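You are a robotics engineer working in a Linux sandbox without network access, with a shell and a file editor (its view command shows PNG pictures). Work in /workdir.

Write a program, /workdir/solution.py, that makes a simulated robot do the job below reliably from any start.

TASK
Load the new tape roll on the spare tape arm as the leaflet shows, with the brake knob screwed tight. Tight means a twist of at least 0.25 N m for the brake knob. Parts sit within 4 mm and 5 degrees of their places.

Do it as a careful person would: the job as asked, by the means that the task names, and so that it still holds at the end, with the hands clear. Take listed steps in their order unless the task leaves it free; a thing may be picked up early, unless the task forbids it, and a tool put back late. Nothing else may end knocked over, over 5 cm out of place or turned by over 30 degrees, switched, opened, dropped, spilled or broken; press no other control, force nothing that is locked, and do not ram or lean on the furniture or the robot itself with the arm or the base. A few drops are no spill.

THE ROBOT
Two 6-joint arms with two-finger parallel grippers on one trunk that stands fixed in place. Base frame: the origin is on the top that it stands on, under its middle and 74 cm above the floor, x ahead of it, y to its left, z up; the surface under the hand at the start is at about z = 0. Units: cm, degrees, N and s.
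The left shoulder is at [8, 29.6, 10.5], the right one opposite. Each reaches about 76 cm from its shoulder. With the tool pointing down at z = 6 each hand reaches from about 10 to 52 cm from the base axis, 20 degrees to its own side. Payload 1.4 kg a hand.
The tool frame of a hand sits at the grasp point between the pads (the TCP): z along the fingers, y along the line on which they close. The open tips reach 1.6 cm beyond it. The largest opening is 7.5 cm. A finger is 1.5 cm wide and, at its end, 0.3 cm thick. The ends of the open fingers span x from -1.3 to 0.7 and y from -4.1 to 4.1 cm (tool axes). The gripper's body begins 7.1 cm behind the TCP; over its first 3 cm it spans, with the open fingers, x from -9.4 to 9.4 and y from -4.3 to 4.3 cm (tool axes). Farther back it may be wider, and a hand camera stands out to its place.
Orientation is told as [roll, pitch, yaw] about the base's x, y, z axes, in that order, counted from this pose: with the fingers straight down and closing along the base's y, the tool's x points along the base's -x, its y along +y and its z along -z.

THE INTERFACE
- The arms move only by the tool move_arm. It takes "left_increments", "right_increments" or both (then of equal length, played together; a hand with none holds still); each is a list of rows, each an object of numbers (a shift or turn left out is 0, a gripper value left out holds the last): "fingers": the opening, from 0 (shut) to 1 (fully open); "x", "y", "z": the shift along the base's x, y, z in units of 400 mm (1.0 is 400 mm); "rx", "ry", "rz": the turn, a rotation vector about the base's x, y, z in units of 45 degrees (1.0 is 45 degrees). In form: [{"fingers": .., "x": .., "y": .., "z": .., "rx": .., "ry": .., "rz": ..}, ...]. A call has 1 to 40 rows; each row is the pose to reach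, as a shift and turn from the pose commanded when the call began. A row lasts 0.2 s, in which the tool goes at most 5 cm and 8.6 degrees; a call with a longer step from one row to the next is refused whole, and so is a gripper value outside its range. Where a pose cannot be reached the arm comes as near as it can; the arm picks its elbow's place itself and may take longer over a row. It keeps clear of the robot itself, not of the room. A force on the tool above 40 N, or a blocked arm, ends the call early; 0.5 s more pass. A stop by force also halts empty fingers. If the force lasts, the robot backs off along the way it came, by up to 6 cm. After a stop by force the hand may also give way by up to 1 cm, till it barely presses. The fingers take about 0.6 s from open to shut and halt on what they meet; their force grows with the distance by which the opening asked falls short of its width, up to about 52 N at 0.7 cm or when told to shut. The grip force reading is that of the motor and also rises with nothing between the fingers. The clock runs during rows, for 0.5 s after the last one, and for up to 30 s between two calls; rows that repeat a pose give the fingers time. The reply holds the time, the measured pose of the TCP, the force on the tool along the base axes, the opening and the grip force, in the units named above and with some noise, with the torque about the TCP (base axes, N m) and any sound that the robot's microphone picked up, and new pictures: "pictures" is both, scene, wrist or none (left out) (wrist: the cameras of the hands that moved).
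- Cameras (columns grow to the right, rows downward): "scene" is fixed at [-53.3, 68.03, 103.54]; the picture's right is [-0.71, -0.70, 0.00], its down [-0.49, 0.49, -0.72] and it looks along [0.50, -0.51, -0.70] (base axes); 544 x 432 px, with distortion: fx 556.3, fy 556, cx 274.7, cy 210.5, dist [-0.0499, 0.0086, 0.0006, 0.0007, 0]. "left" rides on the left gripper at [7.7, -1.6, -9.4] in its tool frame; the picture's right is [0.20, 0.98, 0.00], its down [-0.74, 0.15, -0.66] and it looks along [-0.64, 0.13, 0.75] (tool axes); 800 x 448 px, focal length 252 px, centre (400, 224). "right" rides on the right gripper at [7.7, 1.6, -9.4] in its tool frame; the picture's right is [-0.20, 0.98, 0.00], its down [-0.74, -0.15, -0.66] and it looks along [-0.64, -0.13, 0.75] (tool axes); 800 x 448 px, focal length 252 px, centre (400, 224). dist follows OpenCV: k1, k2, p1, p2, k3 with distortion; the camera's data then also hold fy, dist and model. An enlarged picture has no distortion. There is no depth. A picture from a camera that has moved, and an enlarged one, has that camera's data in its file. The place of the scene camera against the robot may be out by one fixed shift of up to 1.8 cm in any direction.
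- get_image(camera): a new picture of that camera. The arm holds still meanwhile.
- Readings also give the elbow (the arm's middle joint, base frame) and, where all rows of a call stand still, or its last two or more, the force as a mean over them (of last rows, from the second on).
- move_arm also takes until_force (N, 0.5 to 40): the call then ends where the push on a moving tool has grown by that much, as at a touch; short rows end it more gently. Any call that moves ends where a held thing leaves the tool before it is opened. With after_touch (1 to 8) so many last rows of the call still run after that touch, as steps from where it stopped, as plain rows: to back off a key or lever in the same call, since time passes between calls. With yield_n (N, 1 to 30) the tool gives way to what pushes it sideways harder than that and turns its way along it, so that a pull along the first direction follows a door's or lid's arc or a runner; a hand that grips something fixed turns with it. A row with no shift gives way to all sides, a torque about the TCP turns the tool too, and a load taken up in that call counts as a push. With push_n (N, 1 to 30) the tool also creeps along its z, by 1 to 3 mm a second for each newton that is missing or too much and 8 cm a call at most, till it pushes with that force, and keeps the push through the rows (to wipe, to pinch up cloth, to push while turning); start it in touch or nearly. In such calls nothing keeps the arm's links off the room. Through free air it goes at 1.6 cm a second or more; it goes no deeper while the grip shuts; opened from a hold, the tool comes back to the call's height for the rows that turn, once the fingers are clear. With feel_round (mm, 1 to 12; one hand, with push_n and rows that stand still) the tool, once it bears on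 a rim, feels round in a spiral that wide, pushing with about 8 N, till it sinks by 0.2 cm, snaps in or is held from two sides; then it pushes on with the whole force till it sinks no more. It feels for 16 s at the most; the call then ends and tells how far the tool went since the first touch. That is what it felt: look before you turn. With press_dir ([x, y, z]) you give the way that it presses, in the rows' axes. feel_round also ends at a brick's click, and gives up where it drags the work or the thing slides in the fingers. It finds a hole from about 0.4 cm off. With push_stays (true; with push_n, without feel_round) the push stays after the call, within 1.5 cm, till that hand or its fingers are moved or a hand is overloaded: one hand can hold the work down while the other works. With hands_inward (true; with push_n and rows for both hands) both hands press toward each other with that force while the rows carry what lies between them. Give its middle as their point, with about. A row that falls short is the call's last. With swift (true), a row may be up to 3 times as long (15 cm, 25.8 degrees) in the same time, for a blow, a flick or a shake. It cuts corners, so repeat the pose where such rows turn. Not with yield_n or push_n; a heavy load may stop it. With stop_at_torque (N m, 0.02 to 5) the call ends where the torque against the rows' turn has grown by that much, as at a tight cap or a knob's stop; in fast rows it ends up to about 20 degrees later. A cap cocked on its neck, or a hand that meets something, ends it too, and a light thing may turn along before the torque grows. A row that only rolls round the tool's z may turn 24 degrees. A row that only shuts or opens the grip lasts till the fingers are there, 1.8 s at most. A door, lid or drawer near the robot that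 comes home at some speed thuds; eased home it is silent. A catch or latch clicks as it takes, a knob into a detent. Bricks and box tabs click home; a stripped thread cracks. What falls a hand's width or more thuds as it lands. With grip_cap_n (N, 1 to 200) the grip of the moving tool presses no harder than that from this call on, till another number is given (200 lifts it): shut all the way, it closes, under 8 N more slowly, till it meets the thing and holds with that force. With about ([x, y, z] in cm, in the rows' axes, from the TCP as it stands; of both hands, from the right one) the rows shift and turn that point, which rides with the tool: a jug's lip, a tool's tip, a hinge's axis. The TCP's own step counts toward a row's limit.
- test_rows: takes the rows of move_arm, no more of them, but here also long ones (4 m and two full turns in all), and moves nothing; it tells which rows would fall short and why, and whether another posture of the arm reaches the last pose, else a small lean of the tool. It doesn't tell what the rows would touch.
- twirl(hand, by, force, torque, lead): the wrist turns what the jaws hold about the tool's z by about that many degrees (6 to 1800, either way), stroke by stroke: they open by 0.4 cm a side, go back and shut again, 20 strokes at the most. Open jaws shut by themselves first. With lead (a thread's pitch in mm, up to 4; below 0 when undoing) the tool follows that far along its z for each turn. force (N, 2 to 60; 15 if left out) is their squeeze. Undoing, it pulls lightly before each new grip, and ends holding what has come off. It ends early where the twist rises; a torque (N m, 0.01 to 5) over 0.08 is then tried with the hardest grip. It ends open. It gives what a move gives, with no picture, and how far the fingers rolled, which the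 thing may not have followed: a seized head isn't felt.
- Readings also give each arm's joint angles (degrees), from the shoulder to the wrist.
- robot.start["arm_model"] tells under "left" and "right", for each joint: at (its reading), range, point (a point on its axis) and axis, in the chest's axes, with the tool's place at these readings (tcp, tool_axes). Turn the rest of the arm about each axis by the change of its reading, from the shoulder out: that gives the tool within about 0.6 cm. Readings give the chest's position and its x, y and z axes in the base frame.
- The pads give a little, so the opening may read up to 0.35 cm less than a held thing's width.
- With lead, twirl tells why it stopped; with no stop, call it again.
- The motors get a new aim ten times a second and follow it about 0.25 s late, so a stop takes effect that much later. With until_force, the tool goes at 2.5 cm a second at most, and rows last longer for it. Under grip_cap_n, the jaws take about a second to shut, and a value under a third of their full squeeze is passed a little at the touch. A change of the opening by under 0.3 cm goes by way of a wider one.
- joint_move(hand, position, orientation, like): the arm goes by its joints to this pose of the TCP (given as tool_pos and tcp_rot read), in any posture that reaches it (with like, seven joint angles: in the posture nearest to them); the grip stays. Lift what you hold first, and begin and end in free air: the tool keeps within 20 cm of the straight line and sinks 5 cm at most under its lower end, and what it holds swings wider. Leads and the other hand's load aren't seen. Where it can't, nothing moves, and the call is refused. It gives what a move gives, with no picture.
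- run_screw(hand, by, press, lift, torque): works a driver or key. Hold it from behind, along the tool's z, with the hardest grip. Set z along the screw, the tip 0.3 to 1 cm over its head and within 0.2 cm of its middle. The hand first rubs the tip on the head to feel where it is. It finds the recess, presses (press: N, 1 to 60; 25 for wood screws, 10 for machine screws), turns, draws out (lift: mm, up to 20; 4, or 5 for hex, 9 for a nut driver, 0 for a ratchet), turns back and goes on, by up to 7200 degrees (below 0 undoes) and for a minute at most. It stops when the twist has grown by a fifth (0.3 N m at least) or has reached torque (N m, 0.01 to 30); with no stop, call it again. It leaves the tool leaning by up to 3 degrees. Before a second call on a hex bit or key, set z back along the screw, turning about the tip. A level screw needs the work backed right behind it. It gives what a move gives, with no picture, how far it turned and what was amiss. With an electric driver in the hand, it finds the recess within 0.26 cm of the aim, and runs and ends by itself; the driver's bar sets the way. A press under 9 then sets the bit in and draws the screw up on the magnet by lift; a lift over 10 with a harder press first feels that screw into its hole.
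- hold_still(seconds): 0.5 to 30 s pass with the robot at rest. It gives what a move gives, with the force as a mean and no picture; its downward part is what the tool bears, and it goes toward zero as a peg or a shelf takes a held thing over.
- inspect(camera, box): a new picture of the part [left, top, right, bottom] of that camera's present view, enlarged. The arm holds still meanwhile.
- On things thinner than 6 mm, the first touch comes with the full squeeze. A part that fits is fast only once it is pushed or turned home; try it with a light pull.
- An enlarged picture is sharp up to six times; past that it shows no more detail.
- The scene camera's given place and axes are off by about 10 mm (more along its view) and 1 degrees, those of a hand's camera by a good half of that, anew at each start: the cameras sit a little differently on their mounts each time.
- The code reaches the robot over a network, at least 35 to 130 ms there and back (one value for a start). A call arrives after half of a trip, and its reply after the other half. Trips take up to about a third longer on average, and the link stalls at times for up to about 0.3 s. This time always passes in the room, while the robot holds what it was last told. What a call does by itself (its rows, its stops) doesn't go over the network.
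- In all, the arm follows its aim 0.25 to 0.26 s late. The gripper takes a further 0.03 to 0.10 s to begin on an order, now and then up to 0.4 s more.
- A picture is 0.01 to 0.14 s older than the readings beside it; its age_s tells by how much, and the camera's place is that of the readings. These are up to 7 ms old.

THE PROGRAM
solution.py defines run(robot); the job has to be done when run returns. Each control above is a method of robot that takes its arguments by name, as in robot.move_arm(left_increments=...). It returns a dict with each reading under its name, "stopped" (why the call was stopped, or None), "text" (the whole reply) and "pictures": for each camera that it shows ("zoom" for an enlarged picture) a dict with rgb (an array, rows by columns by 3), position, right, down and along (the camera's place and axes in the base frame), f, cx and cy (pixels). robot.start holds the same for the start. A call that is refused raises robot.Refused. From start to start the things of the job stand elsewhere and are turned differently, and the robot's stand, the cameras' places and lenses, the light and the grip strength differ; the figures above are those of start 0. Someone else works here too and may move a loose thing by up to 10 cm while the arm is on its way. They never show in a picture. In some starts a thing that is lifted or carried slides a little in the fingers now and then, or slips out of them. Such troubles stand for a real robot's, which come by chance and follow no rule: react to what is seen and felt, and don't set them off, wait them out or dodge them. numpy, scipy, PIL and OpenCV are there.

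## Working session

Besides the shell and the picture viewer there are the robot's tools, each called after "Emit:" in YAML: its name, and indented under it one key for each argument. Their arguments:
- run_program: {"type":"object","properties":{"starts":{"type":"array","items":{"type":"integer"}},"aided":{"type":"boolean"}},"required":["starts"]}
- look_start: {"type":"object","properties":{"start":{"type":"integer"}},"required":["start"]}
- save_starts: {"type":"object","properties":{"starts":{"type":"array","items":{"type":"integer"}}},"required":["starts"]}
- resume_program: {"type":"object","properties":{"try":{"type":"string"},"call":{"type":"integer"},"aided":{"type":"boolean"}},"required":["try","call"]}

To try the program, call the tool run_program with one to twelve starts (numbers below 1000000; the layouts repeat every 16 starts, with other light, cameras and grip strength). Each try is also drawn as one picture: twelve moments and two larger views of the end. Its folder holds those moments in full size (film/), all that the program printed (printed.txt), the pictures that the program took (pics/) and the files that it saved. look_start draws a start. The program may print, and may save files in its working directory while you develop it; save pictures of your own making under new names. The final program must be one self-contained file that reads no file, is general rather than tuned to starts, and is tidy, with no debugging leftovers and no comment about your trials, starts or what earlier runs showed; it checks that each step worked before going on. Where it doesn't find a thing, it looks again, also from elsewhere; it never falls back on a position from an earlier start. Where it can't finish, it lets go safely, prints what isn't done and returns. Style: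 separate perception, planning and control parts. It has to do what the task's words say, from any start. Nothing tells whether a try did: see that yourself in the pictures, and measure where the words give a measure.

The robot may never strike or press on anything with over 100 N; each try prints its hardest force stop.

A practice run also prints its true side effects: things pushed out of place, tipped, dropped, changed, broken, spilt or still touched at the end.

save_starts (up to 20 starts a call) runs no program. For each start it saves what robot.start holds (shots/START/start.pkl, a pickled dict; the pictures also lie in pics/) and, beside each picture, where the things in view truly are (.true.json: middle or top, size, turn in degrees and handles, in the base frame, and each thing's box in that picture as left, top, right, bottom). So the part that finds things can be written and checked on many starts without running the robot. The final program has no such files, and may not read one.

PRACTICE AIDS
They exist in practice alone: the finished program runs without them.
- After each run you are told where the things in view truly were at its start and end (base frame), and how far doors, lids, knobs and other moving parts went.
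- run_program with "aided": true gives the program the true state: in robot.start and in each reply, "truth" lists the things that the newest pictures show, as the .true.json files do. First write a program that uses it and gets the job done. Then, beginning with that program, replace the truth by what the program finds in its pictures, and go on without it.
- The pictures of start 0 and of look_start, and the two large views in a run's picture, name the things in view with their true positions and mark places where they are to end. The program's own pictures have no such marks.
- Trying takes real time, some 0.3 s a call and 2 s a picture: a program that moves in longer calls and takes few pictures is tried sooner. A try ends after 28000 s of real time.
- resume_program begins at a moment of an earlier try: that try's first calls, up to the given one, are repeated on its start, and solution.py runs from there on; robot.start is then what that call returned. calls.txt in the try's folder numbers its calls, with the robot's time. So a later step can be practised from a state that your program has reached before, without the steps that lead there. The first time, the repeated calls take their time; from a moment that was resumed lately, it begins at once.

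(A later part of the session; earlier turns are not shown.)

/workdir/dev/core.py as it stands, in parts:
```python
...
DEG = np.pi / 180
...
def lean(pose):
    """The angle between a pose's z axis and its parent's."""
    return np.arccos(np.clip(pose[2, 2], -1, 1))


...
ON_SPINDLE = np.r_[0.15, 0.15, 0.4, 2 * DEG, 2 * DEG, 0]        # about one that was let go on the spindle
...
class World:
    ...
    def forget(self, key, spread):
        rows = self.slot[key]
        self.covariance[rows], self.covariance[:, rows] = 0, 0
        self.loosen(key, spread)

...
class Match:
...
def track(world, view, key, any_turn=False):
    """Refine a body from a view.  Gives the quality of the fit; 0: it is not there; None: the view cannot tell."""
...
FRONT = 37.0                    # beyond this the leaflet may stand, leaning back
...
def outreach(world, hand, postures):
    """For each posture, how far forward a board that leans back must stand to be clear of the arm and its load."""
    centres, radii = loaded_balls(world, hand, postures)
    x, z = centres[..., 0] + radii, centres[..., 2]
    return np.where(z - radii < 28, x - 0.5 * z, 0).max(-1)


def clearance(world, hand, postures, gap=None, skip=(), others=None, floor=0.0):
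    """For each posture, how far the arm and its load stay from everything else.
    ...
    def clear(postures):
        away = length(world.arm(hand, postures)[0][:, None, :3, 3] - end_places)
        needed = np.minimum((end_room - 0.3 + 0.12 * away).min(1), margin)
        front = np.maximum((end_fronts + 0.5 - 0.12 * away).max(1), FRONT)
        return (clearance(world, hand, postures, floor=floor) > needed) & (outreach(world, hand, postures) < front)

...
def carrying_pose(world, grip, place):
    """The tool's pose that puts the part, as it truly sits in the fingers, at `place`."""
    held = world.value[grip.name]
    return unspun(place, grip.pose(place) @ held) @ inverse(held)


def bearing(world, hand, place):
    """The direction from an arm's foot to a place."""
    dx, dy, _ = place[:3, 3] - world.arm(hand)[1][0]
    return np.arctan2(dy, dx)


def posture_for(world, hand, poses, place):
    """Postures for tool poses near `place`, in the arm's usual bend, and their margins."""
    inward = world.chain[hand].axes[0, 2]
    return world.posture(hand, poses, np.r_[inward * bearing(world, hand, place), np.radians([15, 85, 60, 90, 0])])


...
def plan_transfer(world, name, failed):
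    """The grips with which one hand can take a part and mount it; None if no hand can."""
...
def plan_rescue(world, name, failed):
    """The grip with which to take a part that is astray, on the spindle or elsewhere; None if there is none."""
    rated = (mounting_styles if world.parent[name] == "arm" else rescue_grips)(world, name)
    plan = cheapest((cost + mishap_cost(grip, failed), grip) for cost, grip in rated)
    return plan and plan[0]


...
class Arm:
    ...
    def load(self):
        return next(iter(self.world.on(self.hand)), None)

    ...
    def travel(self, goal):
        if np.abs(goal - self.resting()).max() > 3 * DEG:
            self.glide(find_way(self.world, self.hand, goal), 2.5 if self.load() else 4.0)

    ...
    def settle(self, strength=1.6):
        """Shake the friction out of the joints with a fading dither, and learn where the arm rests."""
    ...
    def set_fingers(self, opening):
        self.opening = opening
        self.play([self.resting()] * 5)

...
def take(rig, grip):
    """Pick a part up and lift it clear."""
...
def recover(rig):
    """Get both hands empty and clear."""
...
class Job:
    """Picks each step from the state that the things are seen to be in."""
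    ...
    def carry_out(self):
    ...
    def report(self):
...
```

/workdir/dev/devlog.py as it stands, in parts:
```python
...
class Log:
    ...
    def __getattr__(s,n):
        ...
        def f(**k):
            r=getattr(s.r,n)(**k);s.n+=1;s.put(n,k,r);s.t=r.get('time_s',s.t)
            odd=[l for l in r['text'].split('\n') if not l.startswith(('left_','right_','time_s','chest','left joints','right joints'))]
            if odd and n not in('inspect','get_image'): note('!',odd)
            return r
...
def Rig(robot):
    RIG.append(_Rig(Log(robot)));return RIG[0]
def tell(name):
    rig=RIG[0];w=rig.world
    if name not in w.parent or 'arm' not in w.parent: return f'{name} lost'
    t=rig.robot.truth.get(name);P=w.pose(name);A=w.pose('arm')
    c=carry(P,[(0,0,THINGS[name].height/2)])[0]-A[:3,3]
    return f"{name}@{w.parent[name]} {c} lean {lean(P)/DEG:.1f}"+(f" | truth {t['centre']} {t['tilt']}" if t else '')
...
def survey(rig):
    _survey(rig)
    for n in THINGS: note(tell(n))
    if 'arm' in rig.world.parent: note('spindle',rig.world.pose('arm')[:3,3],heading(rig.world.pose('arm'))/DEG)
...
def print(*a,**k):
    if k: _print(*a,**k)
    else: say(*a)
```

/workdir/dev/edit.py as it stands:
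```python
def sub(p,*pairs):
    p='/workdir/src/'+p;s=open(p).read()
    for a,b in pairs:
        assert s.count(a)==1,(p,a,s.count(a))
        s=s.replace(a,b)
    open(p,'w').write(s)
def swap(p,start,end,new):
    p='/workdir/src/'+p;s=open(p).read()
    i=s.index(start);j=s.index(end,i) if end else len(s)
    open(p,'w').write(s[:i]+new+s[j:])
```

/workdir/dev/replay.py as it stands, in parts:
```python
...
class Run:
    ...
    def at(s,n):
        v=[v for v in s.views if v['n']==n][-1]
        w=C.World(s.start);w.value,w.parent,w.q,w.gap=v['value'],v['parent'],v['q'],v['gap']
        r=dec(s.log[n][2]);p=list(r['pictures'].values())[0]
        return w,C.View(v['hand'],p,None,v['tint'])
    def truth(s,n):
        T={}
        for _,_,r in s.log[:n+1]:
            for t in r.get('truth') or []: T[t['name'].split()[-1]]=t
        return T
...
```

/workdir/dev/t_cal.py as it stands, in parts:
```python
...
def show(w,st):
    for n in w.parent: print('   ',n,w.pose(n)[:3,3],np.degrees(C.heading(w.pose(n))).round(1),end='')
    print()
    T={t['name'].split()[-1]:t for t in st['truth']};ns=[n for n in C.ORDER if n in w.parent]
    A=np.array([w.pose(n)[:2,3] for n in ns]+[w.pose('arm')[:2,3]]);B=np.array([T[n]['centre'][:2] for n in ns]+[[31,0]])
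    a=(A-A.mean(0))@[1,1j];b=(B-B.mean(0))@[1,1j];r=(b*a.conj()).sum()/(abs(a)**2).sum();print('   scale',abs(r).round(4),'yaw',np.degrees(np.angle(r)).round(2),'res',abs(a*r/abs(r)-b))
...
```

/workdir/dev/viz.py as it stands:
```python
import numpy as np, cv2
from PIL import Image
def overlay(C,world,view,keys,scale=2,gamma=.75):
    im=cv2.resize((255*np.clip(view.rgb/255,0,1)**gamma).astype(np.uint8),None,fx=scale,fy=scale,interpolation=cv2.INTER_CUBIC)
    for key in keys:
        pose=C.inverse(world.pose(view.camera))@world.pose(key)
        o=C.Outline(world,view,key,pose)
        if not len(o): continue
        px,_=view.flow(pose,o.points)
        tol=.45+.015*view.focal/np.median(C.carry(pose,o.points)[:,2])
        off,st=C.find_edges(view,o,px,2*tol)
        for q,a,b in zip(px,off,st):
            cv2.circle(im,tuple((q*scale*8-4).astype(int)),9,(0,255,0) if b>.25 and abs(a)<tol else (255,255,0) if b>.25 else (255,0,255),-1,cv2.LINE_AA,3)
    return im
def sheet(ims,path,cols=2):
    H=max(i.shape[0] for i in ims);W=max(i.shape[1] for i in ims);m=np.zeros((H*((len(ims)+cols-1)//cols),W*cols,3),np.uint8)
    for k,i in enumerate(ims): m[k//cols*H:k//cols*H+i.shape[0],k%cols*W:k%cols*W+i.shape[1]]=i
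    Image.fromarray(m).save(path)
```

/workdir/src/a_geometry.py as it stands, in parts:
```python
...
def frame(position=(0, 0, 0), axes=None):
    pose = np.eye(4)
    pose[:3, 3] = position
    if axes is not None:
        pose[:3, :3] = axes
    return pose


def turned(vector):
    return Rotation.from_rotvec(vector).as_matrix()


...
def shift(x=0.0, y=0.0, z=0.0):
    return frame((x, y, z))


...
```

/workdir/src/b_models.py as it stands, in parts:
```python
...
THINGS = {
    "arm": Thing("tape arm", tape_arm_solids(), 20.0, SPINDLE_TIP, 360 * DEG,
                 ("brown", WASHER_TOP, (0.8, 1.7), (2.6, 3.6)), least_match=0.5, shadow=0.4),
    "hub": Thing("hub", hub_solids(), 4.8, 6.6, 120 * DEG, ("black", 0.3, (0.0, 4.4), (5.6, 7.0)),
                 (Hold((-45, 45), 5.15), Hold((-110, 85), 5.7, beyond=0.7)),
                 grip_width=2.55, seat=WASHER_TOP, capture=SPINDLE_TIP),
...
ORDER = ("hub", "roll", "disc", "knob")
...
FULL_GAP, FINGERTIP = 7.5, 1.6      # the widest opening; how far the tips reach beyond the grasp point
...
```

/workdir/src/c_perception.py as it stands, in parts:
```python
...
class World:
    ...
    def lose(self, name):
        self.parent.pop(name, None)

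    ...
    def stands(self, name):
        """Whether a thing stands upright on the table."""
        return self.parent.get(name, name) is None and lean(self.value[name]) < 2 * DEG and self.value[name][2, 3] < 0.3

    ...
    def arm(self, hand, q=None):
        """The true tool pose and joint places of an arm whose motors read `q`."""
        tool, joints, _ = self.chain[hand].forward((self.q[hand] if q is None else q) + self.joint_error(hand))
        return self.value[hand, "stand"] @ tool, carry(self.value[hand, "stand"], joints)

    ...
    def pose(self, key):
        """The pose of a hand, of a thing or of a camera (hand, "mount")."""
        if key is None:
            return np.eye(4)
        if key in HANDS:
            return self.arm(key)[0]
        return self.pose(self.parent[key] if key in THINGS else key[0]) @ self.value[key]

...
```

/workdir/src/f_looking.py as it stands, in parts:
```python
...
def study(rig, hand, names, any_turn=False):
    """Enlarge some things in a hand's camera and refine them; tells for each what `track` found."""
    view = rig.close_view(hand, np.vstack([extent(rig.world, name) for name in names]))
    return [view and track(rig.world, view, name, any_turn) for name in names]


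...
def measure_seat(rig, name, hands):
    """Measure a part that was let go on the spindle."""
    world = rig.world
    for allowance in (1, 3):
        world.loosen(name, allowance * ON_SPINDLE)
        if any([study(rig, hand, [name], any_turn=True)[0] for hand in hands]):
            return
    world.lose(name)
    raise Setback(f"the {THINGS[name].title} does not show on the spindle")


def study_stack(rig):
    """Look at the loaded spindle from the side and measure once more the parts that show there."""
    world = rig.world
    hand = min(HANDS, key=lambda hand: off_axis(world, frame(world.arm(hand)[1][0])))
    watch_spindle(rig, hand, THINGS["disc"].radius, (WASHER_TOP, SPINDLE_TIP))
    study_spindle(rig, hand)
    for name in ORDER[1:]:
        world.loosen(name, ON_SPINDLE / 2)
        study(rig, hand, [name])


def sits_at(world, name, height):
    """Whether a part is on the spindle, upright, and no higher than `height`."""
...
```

```bash
cd /workdir && cp -r src tmp/src_022 && for r in runs/022_*; do echo $r; sed -n '/> study_stack/,$p' $r/detail.txt | cut -c1-140 | grep "x[1-9]\.[0-9] " | tail -7; done
```

```text
runs/022_start34
[303 744s]       left x1.0 knob False n89 q0.55 [0.06 0.05 0.05] [ 0.04  0.15 -0.07]
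[304 744s]       left x2.0 roll True n122 q0.94 [-0.11  0.06  0.06] [0.06 0.04 0.01]
[304 744s]       left x2.0 disc True n82 q0.91 [0.05 0.02 0.03] [-0.13  0.21  0.01]
[304 744s]       left x2.0 knob False n117 q0.54 [0.08 0.07 0.06] [-0.    0.17  0.09]
[305 744s]       left x2.0 roll True n122 q0.93 [-0.1   0.06  0.06] [0.04 0.1  0.01]
[306 744s]       left x2.8 disc True n59 q0.85 [-0.   -0.    0.01] [-0.13  0.39  0.  ]
[307 744s]       left x4.8 knob False n119 q0.50 [0.1  0.07 0.06] [ 0.58 -0.31  0.31]
runs/022_start35
[325 780s]       left x1.0 knob False n107 q0.54 [-0.    0.    0.01] [ 0.16 -0.02 -0.15]
[326 780s]       left x2.3 roll True n106 q0.98 [ 0.01  0.05 -0.02] [0.03 0.   0.01]
[326 780s]       left x2.3 disc True n63 q0.88 [ 0.05  0.02 -0.01] [ 0.05 -0.07 -0.  ]
[326 780s]       left x2.3 knob False n144 q0.48 [-0.07  0.04  0.03] [-0.02 -0.24  0.07]
[327 780s]       left x2.4 roll True n106 q0.98 [ 0.01  0.04 -0.01] [ 0.01 -0.01  0.  ]
[328 780s]       left x4.1 disc True n47 q0.87 [-0.01  0.02 -0.01] [ 0.07 -0.6   0.  ]
[329 780s]       left x5.9 knob False n141 q0.44 [-0.09  0.04  0.03] [ 0.42  1.1  -0.1 ]
runs/022_start36
[378 872s]       right x1.0 knob False n122 q0.50 [ 0.04 -0.05 -0.02] [-0.05  0.35 -0.13]
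[379 872s]       right x1.9 roll True n116 q0.96 [ 0.    0.01 -0.  ] [-0.16 -0.16  0.02]
[379 872s]       right x1.9 disc True n79 q0.79 [ 0.04  0.04 -0.02] [-0.1   0.05  0.01]
[379 872s]       right x1.9 knob False n140 q0.43 [-0.01  0.04 -0.02] [0.1  0.02 0.05]
[380 872s]       right x2.2 roll True n116 q0.96 [ 0. -0.  0.] [-0.16 -0.1  -0.  ]
[381 872s]       right x3.7 disc True n51 q0.90 [ 0.05  0.01 -0.02] [ 0.19 -0.08  0.  ]
[382 872s]       right x5.3 knob False n140 q0.47 [ 0.    0.07 -0.02] [0.54 0.19 0.08]
runs/022_start37
[346 800s]       right x1.0 knob False n118 q0.55 [-0.01 -0.07  0.03] [ 0.03  0.11 -0.24]
[347 800s]       right x2.1 roll True n112 q0.97 [-0.03  0.02  0.06] [ 0.17  0.02 -0.04]
[347 800s]       right x2.1 disc True n80 q0.78 [ 0.01 -0.05  0.  ] [-0.01 -0.07 -0.  ]
[347 800s]       right x2.1 knob False n134 q0.45 [-0.02 -0.05  0.02] [ 0.1  -0.21 -0.02]
[348 800s]       right x2.3 roll True n113 q0.97 [-0.03  0.01  0.04] [0.1  0.01 0.01]
[349 800s]       right x3.8 disc True n47 q0.88 [-0.03  0.04  0.01] [-0.39 -0.25  0.  ]
[350 800s]       right x5.6 knob False n134 q0.46 [-0.03  0.    0.  ] [-0.35  0.2   0.01]
runs/022_start38
[392 887s]       right x1.9 arm True n22 q0.93 [-0.01 -0.01  0.02] [ 0.02 -0.05 -0.02]
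[392 887s]       right x1.9 roll True n123 q0.94 [ 0.02 -0.    0.03] [-0.11  0.02 -0.01]
[392 887s]       right x1.9 disc True n83 q0.88 [-0.03 -0.    0.04] [-0.02 -0.08 -0.01]
[392 887s]       right x1.9 knob False n144 q0.43 [ 0.01 -0.02  0.02] [ 0.03  0.12 -0.16]
[393 887s]       right x1.9 roll True n123 q0.94 [0.02 0.01 0.01] [-0.08  0.   -0.  ]
[394 887s]       right x2.9 disc True n60 q0.88 [-0.01 -0.03  0.02] [-0.02 -0.11 -0.  ]
[395 887s]       right x4.3 knob False n113 q0.30 [ 0.08  0.04 -0.01] [ 0.3   0.22 -0.34]
runs/022_start39
[328 797s]       right x1.0 knob False n110 q0.50 [-0.05 -0.03 -0.  ] [ 0.06  0.03 -0.09]
[329 797s]       right x2.6 roll True n109 q0.95 [ 0.03  0.05 -0.04] [-0.13  0.32  0.02]
[329 797s]       right x2.6 disc True n47 q0.83 [ 0.12 -0.07 -0.08] [-0.06  0.01  0.03]
[329 797s]       right x2.6 knob False n144 q0.40 [ 0.03 -0.   -0.02] [0.15 0.06 0.01]
[330 797s]       right x2.8 roll True n110 q0.97 [ 0.01  0.02 -0.01] [-0.13  0.27  0.  ]
[331 797s]       right x4.6 disc True n47 q0.81 [-0.01 -0.03 -0.03] [-0.   -0.42 -0.  ]
[332 797s]       right x6.0 knob False n142 q0.40 [ 0.09  0.02 -0.04] [ 0.84  0.44 -0.05]
runs/022_start40
[321 786s]       right x1.0 disc True n84 q0.92 [ 0.05  0.03 -0.  ] [-0.01  0.07  0.01]
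[322 786s]       right x2.0 roll True n113 q0.96 [-0.01 -0.01  0.01] [-0.3  -0.06  0.01]
[322 786s]       right x2.0 knob False n136 q0.47 [ 0.04  0.01 -0.03] [-0.03  0.25 -0.09]
[322 786s]       right x2.0 disc True n84 q0.85 [ 0.06  0.03 -0.01] [-0.07  0.14  0.01]
[323 786s]       right x2.2 roll True n112 q0.96 [ 0.   -0.01  0.01] [-0.26 -0.08 -0.  ]
[324 786s]       right x3.8 disc True n56 q0.85 [ 0.06  0.01 -0.  ] [0.06 0.06 0.  ]
[325 786s]       right x5.5 knob False n121 q0.38 [ 0.01 -0.08  0.  ] [0.67 1.23 0.12]
runs/022_start41
[386 868s]       left x1.9 arm True n83 q0.85 [-0.01 -0.01  0.02] [ 0.22 -0.   -0.05]
[386 868s]       left x1.9 roll True n121 q0.93 [-0.02  0.01  0.01] [ 0.    0.32 -0.01]
[386 868s]       left x1.9 disc True n84 q0.75 [-0.06 -0.05 -0.01] [-0.09  0.11  0.01]
[386 868s]       left x1.9 knob False n137 q0.42 [0.01 0.05 0.02] [-0.17  0.14 -0.03]
[387 868s]       left x2.3 roll True n121 q0.94 [-0.03  0.01  0.02] [0.02 0.29 0.  ]
[388 868s]       left x3.7 disc True n50 q0.84 [0.09 0.03 0.02] [-0.25  0.42  0.  ]
[389 868s]       left x5.8 knob False n135 q0.43 [ 0.04 -0.04  0.01] [0.02 0.37 0.19]
```

View /workdir/runs/022_start37/film.png

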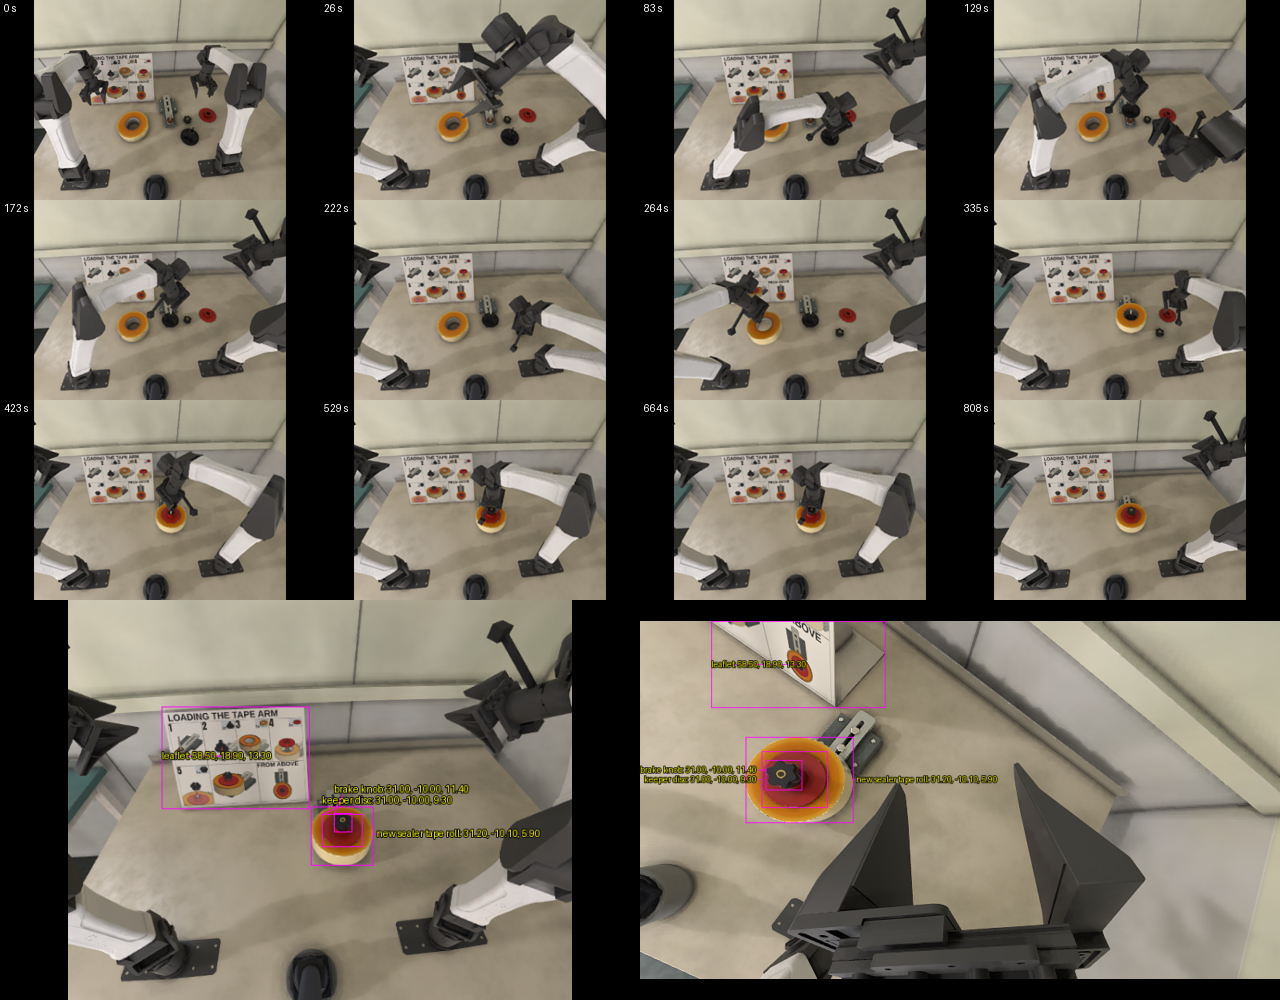

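```bash
cd /workdir && ls runs/022_start37/pics | tail -12; cat dev/replay.py | head -60; cat dev/refit.py | head -50; grep -B3 -A3 "< measure " runs/022_start37/detail.txt | cut -c1-150 | tail -12
```

```text
367_zoom.json
367_zoom.png
388_right.json
388_right.png
389_zoom.json
389_zoom.png
390_zoom.json
390_zoom.png
391_zoom.json
391_zoom.png
392_zoom.json
392_zoom.png
import pickle,cv2,numpy as np,sys
sys.path.insert(0,'/workdir/dev')
import core as C
from viz import *
def stream(path):
    with open(path,'rb') as f:
        while True:
            try: yield pickle.load(f)
            except EOFError: return
def dec(r):
    return dict(r,pictures={c:dict(p,rgb=np.ascontiguousarray(cv2.imdecode(p['rgb'],-1)[...,::-1 if p.get('bgr') else 1])) for c,p in r.get('pictures',{}).items()})
class Run:
    def __init__(s,d):
        s.log=list(stream(f'/workdir/runs/{d}/log.pkl'));s.views=list(stream(f'/workdir/runs/{d}/views.pkl'));s.start=dec(s.log[0][2])
    def at(s,n):
        v=[v for v in s.views if v['n']==n][-1]
        w=C.World(s.start);w.value,w.parent,w.q,w.gap=v['value'],v['parent'],v['q'],v['gap']
        r=dec(s.log[n][2]);p=list(r['pictures'].values())[0]
        return w,C.View(v['hand'],p,None,v['tint'])
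    def truth(s,n):
        T={}
        for _,_,r in s.log[:n+1]:
            for t in r.get('truth') or []: T[t['name'].split()[-1]]=t
        return T
if __name__=='__main__':
    R=Run(sys.argv[1]);ims=[]
    for n in map(int,sys.argv[3:]):
        w,v=R.at(n);im=overlay(C,w,v,list(w.parent),1);cv2.putText(im,str(n),(5,20),0,.7,(255,255,255),2);ims.append(im)
    sheet(ims,sys.argv[2])
import sys;sys.path.insert(0,'/workdir/dev')
from replay import *
from core import *
R=Run(sys.argv[1]);ims=[]
for a in sys.argv[3:]:
    n,key=a.split(':');w,v=R.at(int(n));rel=inverse(w.pose(v.camera))@w.pose(key)
    m=match_outline(w,v,key,rel,np.diag(np.r_[[.3]*3,[1*DEG]*3]**2));w.value[key]=w.value[key]@nudge(m.twist)
    im=overlay(C,w,v,[key],1);cv2.putText(im,f'{a} q{m.quality:.2f}',(5,20),0,.7,(255,255,255),2);ims.append(im)
sheet(ims,sys.argv[2])
[297 672s] < measure 10.622169137751769 twist -0.01 z 12.75 lag [0. 0. 0.] [0. 0. 0.] F [-0.7, -1.1, -1.1] M [0.03, -0.04, -0.01] gap 7.18 knob@arm [-
[297 672s] > stroke  1 0.15
[298 675s] ! ['head pan, tilt: [-4.8, 47.2]']
[299 678s] ! ['head pan, tilt: [-4.8, 47.2]']
--
[325 764s]       right x1.6 disc True n70 q0.80 [-0.03 -0.    0.01] [-0.01 -0.   -0.01]
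[325 764s]       right x1.6 knob True n144 q0.68 [ 0.01 -0.02  0.01] [-0.14 -0.15 -1.03]
[326 764s]       right x3.3 knob True n150 q0.78 [-0. -0.  0.] [ 0.06 -0.14 -4.11]
[326 764s] < measure 10.381498134950833 twist -0.02 z 12.42 lag [0. 0. 0.] [0. 0. 0.] F [-1.8, -0.1, -0.4] M [0.01, -0.03, -0.01] gap 7.2 knob@arm [-0
[326 764s] > pull_tight 
[327 768s] ! ['head pan, tilt: [-4.8, 47.2]']
[328 770s] ! ['head pan, tilt: [-4.8, 47.2]']
```

```bash
cd /workdir && export OMP_NUM_THREADS=1 && cat > tmp/k.py <<'EOF'
import sys;sys.path.insert(0,'/workdir/dev')
from replay import *
from core import *
ims=[]
for run,n in (('022_start37',350),('022_start38',395),('022_start40',325),('022_start35',329)):
    R=Run(run);w,v=R.at(n);w.forget('knob',ON_SPINDLE/2)
    q=track(w,v,'knob',True);print(run,q,w.value['knob'][:3,3].round(2),lean(w.value['knob'])/DEG)
    ims.append(overlay(C,w,v,['knob'],1))
sheet(ims,'tmp/a.png')
EOF
python tmp/k.py
```

```text
022_start37 0.7893440554930341 [-0.04 -0.07 10.38] 0.4268341547251857
022_start38 0.8088343351632952 [-0.02  0.03 10.35] 0.2819124533191812
022_start40 0.744812684418322 [-0.02  0.   10.32] 0.21356734301884642
022_start35 0.7663610694703108 [-0.03  0.   10.33] 0.5571301385368186
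```

View /workdir/tmp/a.png

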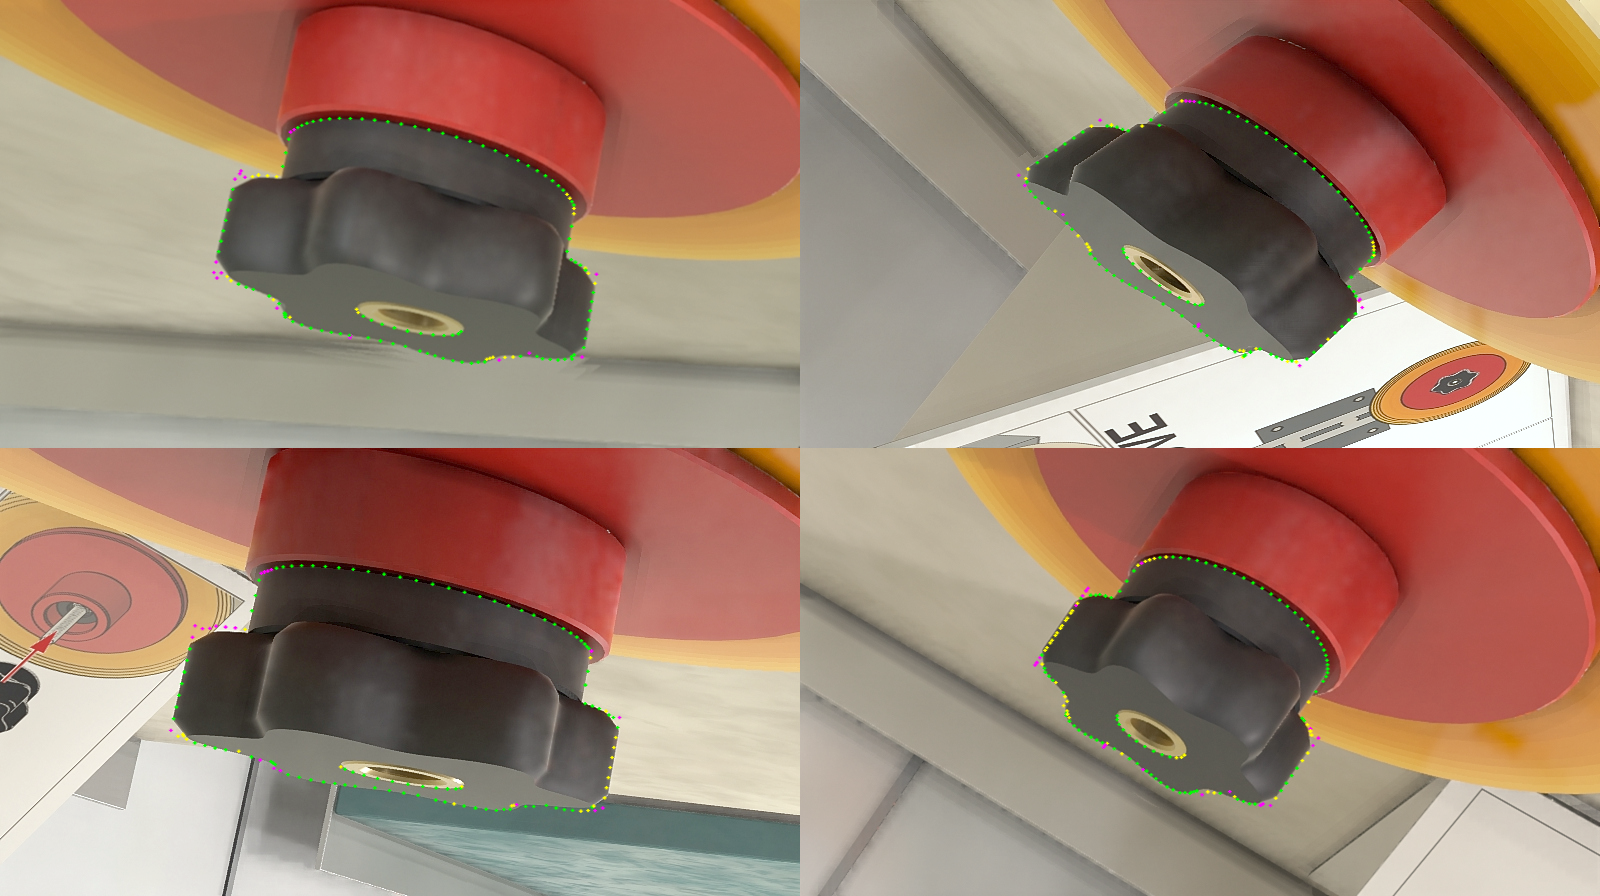

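```bash
cd /workdir && cat > tmp/s.py <<'EOF'
import sys; sys.path.insert(0,'/workdir/dev')
from edit import *
sub('f_looking.py',('''        study(rig, hand, [name])


def sits_at''','''        study(rig, hand, [name], any_turn=True)


def sits_at'''))
EOF
python tmp/s.py; cat > dev/tip.py <<'EOF'
import os,json
class Finished(BaseException): pass
def upset(rig,job,rng,name,rmin,rmax,height=14,target=0):
    w=rig.world
    grip=plan_transfer(w,name,[])
    grip=grip[0] if grip else plan_rescue(w,name,[])
    take(rig,grip);arm=rig.arms[grip.hand];th=THINGS[name]
    best=None
    for _ in range(200):
        a=rng.uniform(0,2*np.pi);r=rng.uniform(rmin,rmax);b=rng.uniform(0,2*np.pi)
        P=w.pose('arm')@shift(r*np.cos(a),r*np.sin(a),height)@frame(axes=turned(target*DEG*np.array([np.cos(b),np.sin(b),0])))
        g=replace(grip,azimuth=bearing(w,grip.hand,P)+rng.normal()*.3)
        T=carrying_pose(w,g,P);q,m=posture_for(w,grip.hand,T,P)
        if m>5*DEG and clearance(w,grip.hand,q[None],floor=.5)[0]>.8 and outreach(w,grip.hand,q[None])[0]<FRONT: break
    arm.travel(q);arm.settle()
    w.lose(name);arm.set_fingers(FULL_GAP);arm.sag=np.zeros(6)
    recover(rig);rig.robot.truth.pop(name,None);rig.robot.get_image(camera='scene')
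    t=rig.robot.truth.get(name);print('UPSET',name,'r %.1f ->'%r,t and (t['centre'],t['tilt']))
def run(robot):
    plans=json.load(open('/workdir/tmp/tip.json'));k=len(os.listdir('/workdir/tmp/tipcount'));open(f'/workdir/tmp/tipcount/{k}','w')
    rng=np.random.default_rng(int(abs(robot.start['left_tool_pos'][0]*1e4)))
    rig=Rig(robot);survey(rig);job=Job(rig);w=rig.world
    fit=job.fit
    def stop(*a): raise Finished
    for item in plans[k%len(plans)]:
        if item=='finish':
            job.fit=fit;job.__dict__.pop('fasten',None);job.carry_out();print(job.report());return
        job.fasten=stop;job.failed.clear()
        try:
            if isinstance(item,str):
                job.fit=lambda n:(fit(n) if ORDER.index(n)<=ORDER.index(item) else stop())
            else:
                job.fit=lambda n:(stop() if ORDER.index(n)>ORDER.index(item[0]) or n==item[0] and w.stands(n) and plan_transfer(w,n,[]) else fit(n))
                try: upset(rig,job,rng,*item)
                except Setback as e: print('harness:',e);recover(rig)
            job.carry_out();print('GAVE UP',job.report());return
        except Finished:
            rig.robot.get_image(camera='scene')
            if not isinstance(item,str): print('AFTER',tell(item[0]))
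EOF
sed -i "s/('left_','right_','time_s','chest'/('head pan','left_','right_','time_s','chest'/" dev/devlog.py
dev/settip.sh '[["roll",["disc",2,7],["disc",7,11],["disc",7,11],["disc",3,9]],["disc",["knob",1,4],["knob",4,9],["knob",6,9],["knob",1,9]]]'
```

```text
(no output)
```

Emit:
run_program:
  starts: [5,8,7,9]
  aided: true

```text
start 5: the program ran to its end; ended at 701 s after 327 calls; force stops 0; side effects: none; picture: runs/023_start5/film.png
truly, at the start (base frame, cm): ribbed roll hub middle [21.6, -19.3, 3.3], turned 85.0 degrees; new sealer tape roll middle [29.6, 10.5, 2.4], turned 51.0 degrees; keeper disc middle [34.4, -33.6, 1.0], turned -75.0 degrees; brake knob middle [31.4, -20.1, 1.2], turned -60.0 degrees; leaflet middle [58.5, 18.9, 13.3], turned -91.0 degrees
truly, at the end (base frame, cm): ribbed roll hub middle [31.0, -10.0, 6.4], turned 105.0 degrees; new sealer tape roll middle [14.3, 6.3, 2.4], turned 115.0 degrees; keeper disc middle [8.7, 10.0, 5.8], turned 39.0 degrees; brake knob middle [23.0, -26.4, 1.2], turned -174.0 degrees; leaflet middle [58.5, 18.9, 13.3], turned -91.0 degrees
[175] UPSET disc r 5.7 -> ([32.4, -3.5, 9.3], 0)
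[251] Setback: the keeper disc is not where it was.
[299] Setback: no hand can take the keeper disc where it lies.
[303] Setback: no hand can take the keeper disc where it lies.
[307] Setback: no hand can take the keeper disc where it lies.
[311] Setback: no hand can take the keeper disc where it lies.
[315] Setback: no hand can take the keeper disc where it lies.
[319] Setback: no hand can take the keeper disc where it lies.
[323] Setback: no hand can take the keeper disc where it lies.
[327] GAVE UP Not done: the tape roll is not in its place; the keeper disc is not in its place; the brake knob is not in its place; the brake knob is not tight.

start 8: the program ran to its end; ended at 567 s after 282 calls; force stops 0; side effects: none; picture: runs/023_start8/film.png
truly, at the start (base frame, cm): ribbed roll hub middle [29.5, 8.0, 3.3], turned -41.0 degrees; new sealer tape roll middle [25.1, 28.2, 2.4], turned -76.0 degrees; keeper disc middle [24.0, -26.5, 1.0], turned 49.0 degrees; brake knob middle [40.3, -22.2, 1.2], turned 47.0 degrees; leaflet middle [56.5, 9.0, 13.3], turned -89.0 degrees
truly, at the end (base frame, cm): ribbed roll hub middle [26.1, -5.0, 6.4], turned -2.0 degrees; new sealer tape roll middle [26.1, -5.0, 5.9], turned 159.0 degrees; keeper disc middle [26.0, -5.0, 9.3], turned 45.0 degrees; brake knob middle [67.2, 60.3, 2.4], turned 146.0 degrees; leaflet middle [56.6, 9.0, 13.3], turned -89.0 degrees
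[26] Setback: something has been moved.
[208] UPSET knob r 1.4 -> ([67.2, 60.3, 2.4], 90)
[254] Setback: no hand can take the brake knob where it lies.
[258] Setback: no hand can take the brake knob where it lies.
[262] Setback: no hand can take the brake knob where it lies.
[266] Setback: no hand can take the brake knob where it lies.
[270] Setback: no hand can take the brake knob where it lies.
[274] Setback: no hand can take the brake knob where it lies.
[278] Setback: no hand can take the brake knob where it lies.
[282] GAVE UP Not done: the brake knob is not in its place; the brake knob is not tight.

start 7: the program ran to its end; ended at 1027 s after 479 calls; force stops 0; side effects: none; picture: runs/023_start7/film.png
truly, at the start (base frame, cm): ribbed roll hub middle [31.5, -39.6, 3.3], turned -93.0 degrees; new sealer tape roll middle [26.7, -2.0, 2.4], turned 42.0 degrees; keeper disc middle [31.9, -53.7, 1.0], turned 72.0 degrees; brake knob middle [19.0, -18.4, 1.2], turned -152.0 degrees; leaflet middle [55.4, 7.2, 13.3], turned -97.0 degrees
truly, at the end (base frame, cm): ribbed roll hub middle [31.0, -20.0, 6.4], turned -37.0 degrees; new sealer tape roll middle [31.1, -20.0, 5.9], turned 49.0 degrees; keeper disc middle [10.8, -22.6, 1.0], turned -164.0 degrees; brake knob middle [13.1, -14.4, 1.2], turned -154.0 degrees; leaflet middle [55.4, 7.2, 13.3], turned -97.0 degrees
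[26] Setback: the hub is not where it was.
[220] harness: the keeper disc slipped out of the fingers
[260] AFTER disc@None [ -2.87 -26.93   1.01] lean 0.0 | truth [28.4, -46.9, 1.0] 0
[283] UPSET disc r 8.7 -> ([11.8, -23.0, 1.0], 180)
[330] Setback: the keeper disc slipped out of the fingers.
[382] Setback: the keeper disc slipped out of the fingers.
[429] Setback: the right arm stopped: out of reach.
[441] Setback: the right arm stopped: out of reach.
[448] Setback: the right arm stopped: out of reach.
[454] Setback: the right arm stopped: out of reach.
[460] Setback: the right arm stopped: out of reach.
[467] Setback: the right arm stopped: out of reach.
[474] Setback: the right arm stopped: out of reach.
[479] GAVE UP Not done: the keeper disc is not in its place; the brake knob is not in its place; the brake knob is not tight.

start 9: the program ran to its end; ended at 1893 s after 982 calls; force stops 0; side effects: none; picture: runs/023_start9/film.png
truly, at the start (base frame, cm): ribbed roll hub middle [19.5, -21.8, 3.3], turned 108.0 degrees; new sealer tape roll middle [34.9, 39.5, 2.4], turned -119.0 degrees; keeper disc middle [37.2, -45.1, 1.0], turned -164.0 degrees; brake knob middle [16.7, 6.3, 1.2], turned -134.0 degrees; leaflet middle [59.7, 30.1, 13.3], turned -91.0 degrees
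truly, at the end (base frame, cm): ribbed roll hub middle [31.0, -0.1, 6.4], turned 133.0 degrees; new sealer tape roll middle [27.3, -40.1, 2.4], turned 90.0 degrees; keeper disc middle [27.4, -21.9, 1.0], turned -148.0 degrees; brake knob middle [20.8, -36.3, 6.0], turned 110.0 degrees; leaflet middle [59.7, 30.1, 13.3], turned -91.0 degrees
[183] UPSET knob r 1.8 -> ([33.6, -7.5, 9.5], 180)
[293] Setback: the brake knob is not where it was.
[589] AFTER knob@None [-13.66  14.43   1.18] lean 0.0 | truth [17.6, 14.5, 1.2] 0
[612] UPSET knob r 8.5 -> ([50.9, -22.5, 1.2], 0)
[663] AFTER knob@None [ 20.39 -22.4    1.18] lean 0.0 | truth [50.9, -22.5, 1.2] 0
[686] UPSET knob r 6.3 -> ([27.7, -5.9, 9.6], 8)
[765] AFTER knob@None [ -6.18 -15.93   1.18] lean 0.0 | truth [24.6, -15.8, 1.2] 0
[789] UPSET knob r 6.9 -> ([23.9, -2.0, 9.5], 0)
[900] Setback: the brake knob is not where it was.
[954] Setback: no hand can take the brake knob where it lies.
[958] Setback: no hand can take the brake knob where it lies.
[962] Setback: no hand can take the brake knob where it lies.
[966] Setback: no hand can take the brake knob where it lies.
[970] Setback: no hand can take the brake knob where it lies.
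[974] Setback: no hand can take the brake knob where it lies.
[978] Setback: no hand can take the brake knob where it lies.
[982] GAVE UP Not done: the tape roll is not in its place; the keeper disc is not in its place; the brake knob is not in its place; the brake knob is not tight.
```

```bash
cd /workdir && cat > dev/show.sh <<'EOF'
#!/bin/bash
# show.sh RUN FROM TO [all]
awk -v a=$2 -v b=$3 '{n=substr($1,2)+0; if(n>=a&&n<=b)print}' /workdir/runs/$1/detail.txt | ( if [ -z "$4" ]; then grep -v "^\[[0-9]* [0-9]*s\]       " | grep -v "slide z"; else cat; fi ) | cut -c1-${W:-190}
EOF
chmod +x dev/show.sh; dev/show.sh 023_start5 175 300; echo; dev/show.sh 023_start5 212 222 all | grep -v "arm True\|roll True\|hub True\|knob True" | tail -40
```

```text
[175 397s] ** UPSET disc r 5.7 -> ([32.4, -3.5, 9.3], 0)
[175 397s] > search  disc
[218 460s] > locate_fallen disc [31.75 -3.5   9.  ] 8
[218 460s] < locate_fallen disc@None [1.36 6.52 9.24] lean 0.3 | truth [32.4, -3.5, 9.3] 0
[218 460s] < search  disc@None [1.36 6.52 9.24] lean 0.3 | truth [32.4, -3.5, 9.3] 0
[218 460s] > rescue  disc
[218 460s] > uncover  disc
[218 460s] > rescue  roll
[218 460s] > take  <roll right t20 s-1 a8>
[218 460s] > reach_for  <roll right t20 s-1 a8>
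[227 501s] < reach_for  roll@arm [ 0.06 -0.08  5.98] lean 0.2 | truth [31.0, -10.1, 5.9] 0
[231 510s] > study_load  right
[232 510s] < study_load  roll@right [-0.78 -1.35 13.95] lean 5.9 | truth [30.2, -11.4, 13.8] 6
[232 510s] < take  roll@right [-0.78 -1.35 13.95] lean 5.9 | truth [30.2, -11.4, 13.8] 6
[232 510s] > put_away  right
[233 513s] > put_down  <roll right t20 s-1 a77> [14.  6.  0.] l0
[236 521s] > study_load  right
[237 521s] < study_load  roll@right [-16.87  16.3    7.6 ] lean 0.8 | truth [14.5, 6.3, 7.2] 1
[238 524s] > lower  <roll right t20 s-1 a77> [14.  6.  0.] l0 0.8
[242 529s] < lower  roll@right [-17.05  16.46   2.82] lean 1.1 | truth [14.3, 6.4, 2.5] 1
[242 529s] > let_go  <roll right t20 s-1 a77> 
[245 534s] < let_go  roll@None [-16.94  16.32   2.69] lean 0.8 | truth [14.3, 6.3, 2.4] 0
[246 534s] < put_down  roll@None [-16.89  16.22   2.42] lean 0.0 | truth [14.3, 6.3, 2.4] 0
[246 534s] < put_away  roll@None [-16.89  16.22   2.42] lean 0.0 | truth [14.3, 6.3, 2.4] 0
[246 534s] < rescue  roll@None [-16.89  16.22   2.42] lean 0.0 | truth [14.3, 6.3, 2.4] 0
[247 542s] < uncover  disc@None [1.36 6.55 9.31] lean 0.1 | truth [8.7, 10.0, 5.8] 0
[247 542s] < rescue  disc@None [1.36 6.55 9.31] lean 0.1 | truth [8.7, 10.0, 5.8] 0
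[247 542s] > rescue  disc
[247 542s] > take  <disc left t20 s1 a150>
[247 542s] > reach_for  <disc left t20 s1 a150>
[251 556s] X reach_for the keeper disc is not where it was
[251 556s] X take the keeper disc is not where it was
[251 556s] X rescue the keeper disc is not where it was
[251 556s] ** Setback: the keeper disc is not where it was.
[251 556s] > recover 
[257 571s] < recover  
[257 571s] > search  disc
[299 630s] > locate_fallen disc [8.75 9.   4.  ] 7
[299 630s] < locate_fallen disc@None [-22.66  19.94   5.7 ] lean 0.2 | truth [8.7, 10.0, 5.8] 0
[299 630s] < search  disc@None [-22.66  19.94   5.7 ] lean 0.2 | truth [8.7, 10.0, 5.8] 0
[299 630s] > rescue  disc
[299 630s] > uncover  disc
[299 630s] X uncover no hand can take the keeper disc where it lies
[299 630s] X rescue no hand can take the keeper disc where it lies
[299 630s] ** Setback: no hand can take the keeper disc where it lies.
[299 630s] > recover 

[218 460s]       left x4.7 disc True n111 q0.90 [0.05 0.11 0.08] [-0.18  0.1   0.05]
[218 460s]       left x5.7 disc True n107 q0.85 [-0.02  0.15  0.12] [-0.25 -0.3   0.02]
[218 460s]       left x4.4 disc True n100 q0.89 [-0.07  0.18  0.13] [-0.11 -0.36  0.  ]
[218 460s]       right x4.7 disc True n71 q0.91 [-0.22 -0.01 -0.16] [-0.26  0.15  0.17]
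[218 460s]       right x4.5 disc True n124 q0.87 [ 0.07 -0.07 -0.08] [-0.18 -0.06 -0.06]
[218 460s]       right x5.1 disc True n88 q0.88 [ 0.04 -0.02 -0.03] [ 0.01 -0.38  0.07]
[218 460s]       right x3.8 disc True n58 q0.89 [ 0.07  0.03 -0.14] [-0.15 -0.35 -0.  ]
[218 460s]       left x4.9 disc True n54 q0.89 [-0.04 -0.05  0.04] [ 0.36  0.16 -0.01]
[218 460s]       left x4.7 disc True n112 q0.89 [0.05 0.08 0.02] [-0.2   0.28  0.05]
[218 460s]       left x5.7 disc True n106 q0.86 [-0.02  0.1   0.1 ] [-0.09 -0.24  0.01]
[218 460s]       left x4.4 disc True n100 q0.89 [-0.05  0.13  0.1 ] [-0.06 -0.33 -0.  ]
[218 460s]       right x4.7 disc True n68 q0.92 [-0.15 -0.04 -0.11] [-0.27  0.11  0.1 ]
[218 460s]       right x4.5 disc True n123 q0.87 [ 0.07 -0.07 -0.1 ] [-0.17 -0.05 -0.07]
[218 460s]       right x5.1 disc True n91 q0.88 [ 0.02  0.02 -0.08] [ 0.05 -0.19  0.02]
[218 460s]       right x3.8 disc True n58 q0.89 [ 0.07  0.02 -0.1 ] [-0.1  -0.34  0.  ]
[218 460s]       left x4.9 disc True n48 q0.75 [0.07 0.06 0.3 ] [-3.24  0.8   0.  ]
[218 460s]       left x4.7 disc True n110 q0.79 [ 0.01 -0.1  -0.21] [ 1.08 -0.58 -0.03]
[218 460s]       left x5.7 disc True n106 q0.81 [-0.01 -0.05 -0.17] [1.   0.4  0.06]
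[218 460s]       left x4.4 disc True n110 q0.78 [-0.06 -0.11 -0.2 ] [0.29 0.1  0.03]
[218 460s]       right x4.7 disc True n61 q0.90 [-0.26  0.    0.03] [ 0.08 -0.1  -0.19]
[218 460s]       right x4.5 disc True n117 q0.81 [ 0.04  0.05 -0.02] [0.01 0.02 0.04]
[218 460s]       right x5.1 disc True n87 q0.78 [-0.04 -0.1   0.09] [-0.13 -0.2   0.06]
[218 460s]       right x3.8 disc True n60 q0.74 [0.04 0.05 0.07] [ 0.01  0.26 -0.04]
[218 460s]       left x4.9 disc True n27 q0.99 [-0.    0.04 -0.04] [-0.02  0.21  0.01]
[218 460s]       left x4.7 disc True n108 q0.81 [ 0.03 -0.09 -0.04] [-0.11 -0.65 -0.04]
[218 460s]       left x5.7 disc True n108 q0.81 [-0.01 -0.05 -0.08] [0.26 0.45 0.02]
[218 460s]       left x4.4 disc True n106 q0.81 [-0.05 -0.07 -0.14] [0.04 0.13 0.01]
[218 460s]       right x4.7 disc True n62 q0.88 [-0.14  0.02  0.04] [ 0.03 -0.04 -0.11]
[218 460s]       right x4.5 disc True n118 q0.82 [0.07 0.07 0.01] [-0.02  0.03  0.08]
[218 460s]       right x5.1 disc True n78 q0.84 [-0.01 -0.06  0.1 ] [-0.07 -0.31  0.09]
[218 460s]       right x3.8 disc True n53 q0.82 [ 0.01 -0.02  0.15] [-0.09  0.16 -0.  ]
[218 460s] < locate_fallen disc@None [1.36 6.52 9.24] lean 0.3 | truth [32.4, -3.5, 9.3] 0
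[218 460s] < search  disc@None [1.36 6.52 9.24] lean 0.3 | truth [32.4, -3.5, 9.3] 0
[218 460s] > rescue  disc
[218 460s] > uncover  disc
[218 460s] > rescue  roll
[218 460s] > take  <roll right t20 s-1 a8>
[218 460s] > reach_for  <roll right t20 s-1 a8>
[221 490s]       right x1.0 hub False n44 q0.43 [ 0.01  0.01 -0.05] [ 0.04 -0.05  0.  ]
[221 490s]       right x1.0 disc True n66 q0.86 [-0.02  0.    0.1 ] [ 0.16 -0.2   0.  ]
```

```bash
cd /workdir && W=230 dev/show.sh 023_start7 283 450
```

```text
[283 556s] ** UPSET disc r 8.7 -> ([11.8, -23.0, 1.0], 180)
[283 556s] > search  disc
[318 613s] > locate_fallen disc [ 11.5  -24.25   1.5 ] 7
[318 613s] < locate_fallen disc@None [-19.33  -2.77   1.08] lean 179.6 | truth [11.8, -23.0, 1.0] 180
[318 613s] < search  disc@None [-19.33  -2.77   1.08] lean 179.6 | truth [11.8, -23.0, 1.0] 180
[318 613s] > rescue  disc
[318 613s] > take  <disc right t160 s-1 a195>
[318 613s] > reach_for  <disc right t160 s-1 a195>
[327 641s] < reach_for  disc@None [-19.47  -3.     1.25] lean 178.2 | truth [11.8, -23.0, 1.0] 180
[330 646s] ! ['stopped in row 4 (right hand): the held thing left the tool; the commanded pose is now the measured one']
[330 646s] X take the keeper disc slipped out of the fingers
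[330 646s] X rescue the keeper disc slipped out of the fingers
[330 646s] ** Setback: the keeper disc slipped out of the fingers.
[330 646s] > recover 
[335 659s] < recover  
[335 659s] > search  disc
[370 716s] > locate_fallen disc [ 11.75 -23.75   1.5 ] 7
[370 716s] < locate_fallen disc@None [-19.03  -2.39   1.22] lean 179.6 | truth [12.1, -22.6, 1.0] 180
[370 716s] < search  disc@None [-19.03  -2.39   1.22] lean 179.6 | truth [12.1, -22.6, 1.0] 180
[370 716s] > rescue  disc
[370 716s] > take  <disc right t150 s-1 a165>
[370 716s] > reach_for  <disc right t150 s-1 a165>
[379 743s] < reach_for  disc@None [-19.05  -2.82   1.25] lean 178.1 | truth [12.5, -23.9, 1.0] 180
[382 749s] ! ['stopped in row 4 (right hand): the held thing left the tool; the commanded pose is now the measured one']
[382 749s] X take the keeper disc slipped out of the fingers
[382 749s] X rescue the keeper disc slipped out of the fingers
[382 749s] ** Setback: the keeper disc slipped out of the fingers.
[382 749s] > recover 
[388 764s] < recover  
[388 764s] > search  disc
[423 821s] > locate_fallen disc [ 10.75 -24.     1.5 ] 7
[423 821s] < locate_fallen disc@None [-20.32  -2.26   1.19] lean 179.6 | truth [10.8, -22.6, 1.0] 180
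[423 821s] < search  disc@None [-20.32  -2.26   1.19] lean 179.6 | truth [10.8, -22.6, 1.0] 180
[423 821s] > rescue  disc
[423 821s] > take  <disc right t160 s-1 a180>
[423 821s] > reach_for  <disc right t160 s-1 a180>
[429 845s] ! ["right hand out of reach, approached as far as the arm can: row 4 (row 4: the arm would meet the robot's body; short by 0.4 cm and 0.0 degrees)"]
[429 845s] X reach_for the right arm stopped: out of reach
[429 845s] X take the right arm stopped: out of reach
[429 845s] X rescue the right arm stopped: out of reach
[429 845s] ** Setback: the right arm stopped: out of reach.
[429 845s] > recover 
[435 860s] < recover  
[435 860s] > rescue  disc
[435 860s] > take  <disc right t150 s-1 a345>
[435 860s] > reach_for  <disc right t150 s-1 a345>
[441 879s] ! ["right hand out of reach, approached as far as the arm can: row 5 (row 5: the arm would meet the robot's body; short by 0.4 cm and 0.0 degrees)"]
[441 879s] X reach_for the right arm stopped: out of reach
[441 879s] X take the right arm stopped: out of reach
[441 879s] X rescue the right arm stopped: out of reach
[441 879s] ** Setback: the right arm stopped: out of reach.
[441 879s] > recover 
[447 894s] < recover  
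[447 894s] > rescue  disc
[447 894s] > take  <disc right t160 s-1 a165>
[447 894s] > reach_for  <disc right t160 s-1 a165>
[448 906s] ! ["right hand out of reach, approached as far as the arm can: row 33 (row 33: the arm would meet the robot's body; short by 0.4 cm and 2.0 degrees)"]
[448 906s] X reach_for the right arm stopped: out of reach
[448 906s] X take the right arm stopped: out of reach
[448 906s] X rescue the right arm stopped: out of reach
[448 906s] ** Setback: the right arm stopped: out of reach.
[448 906s] > recover 
```

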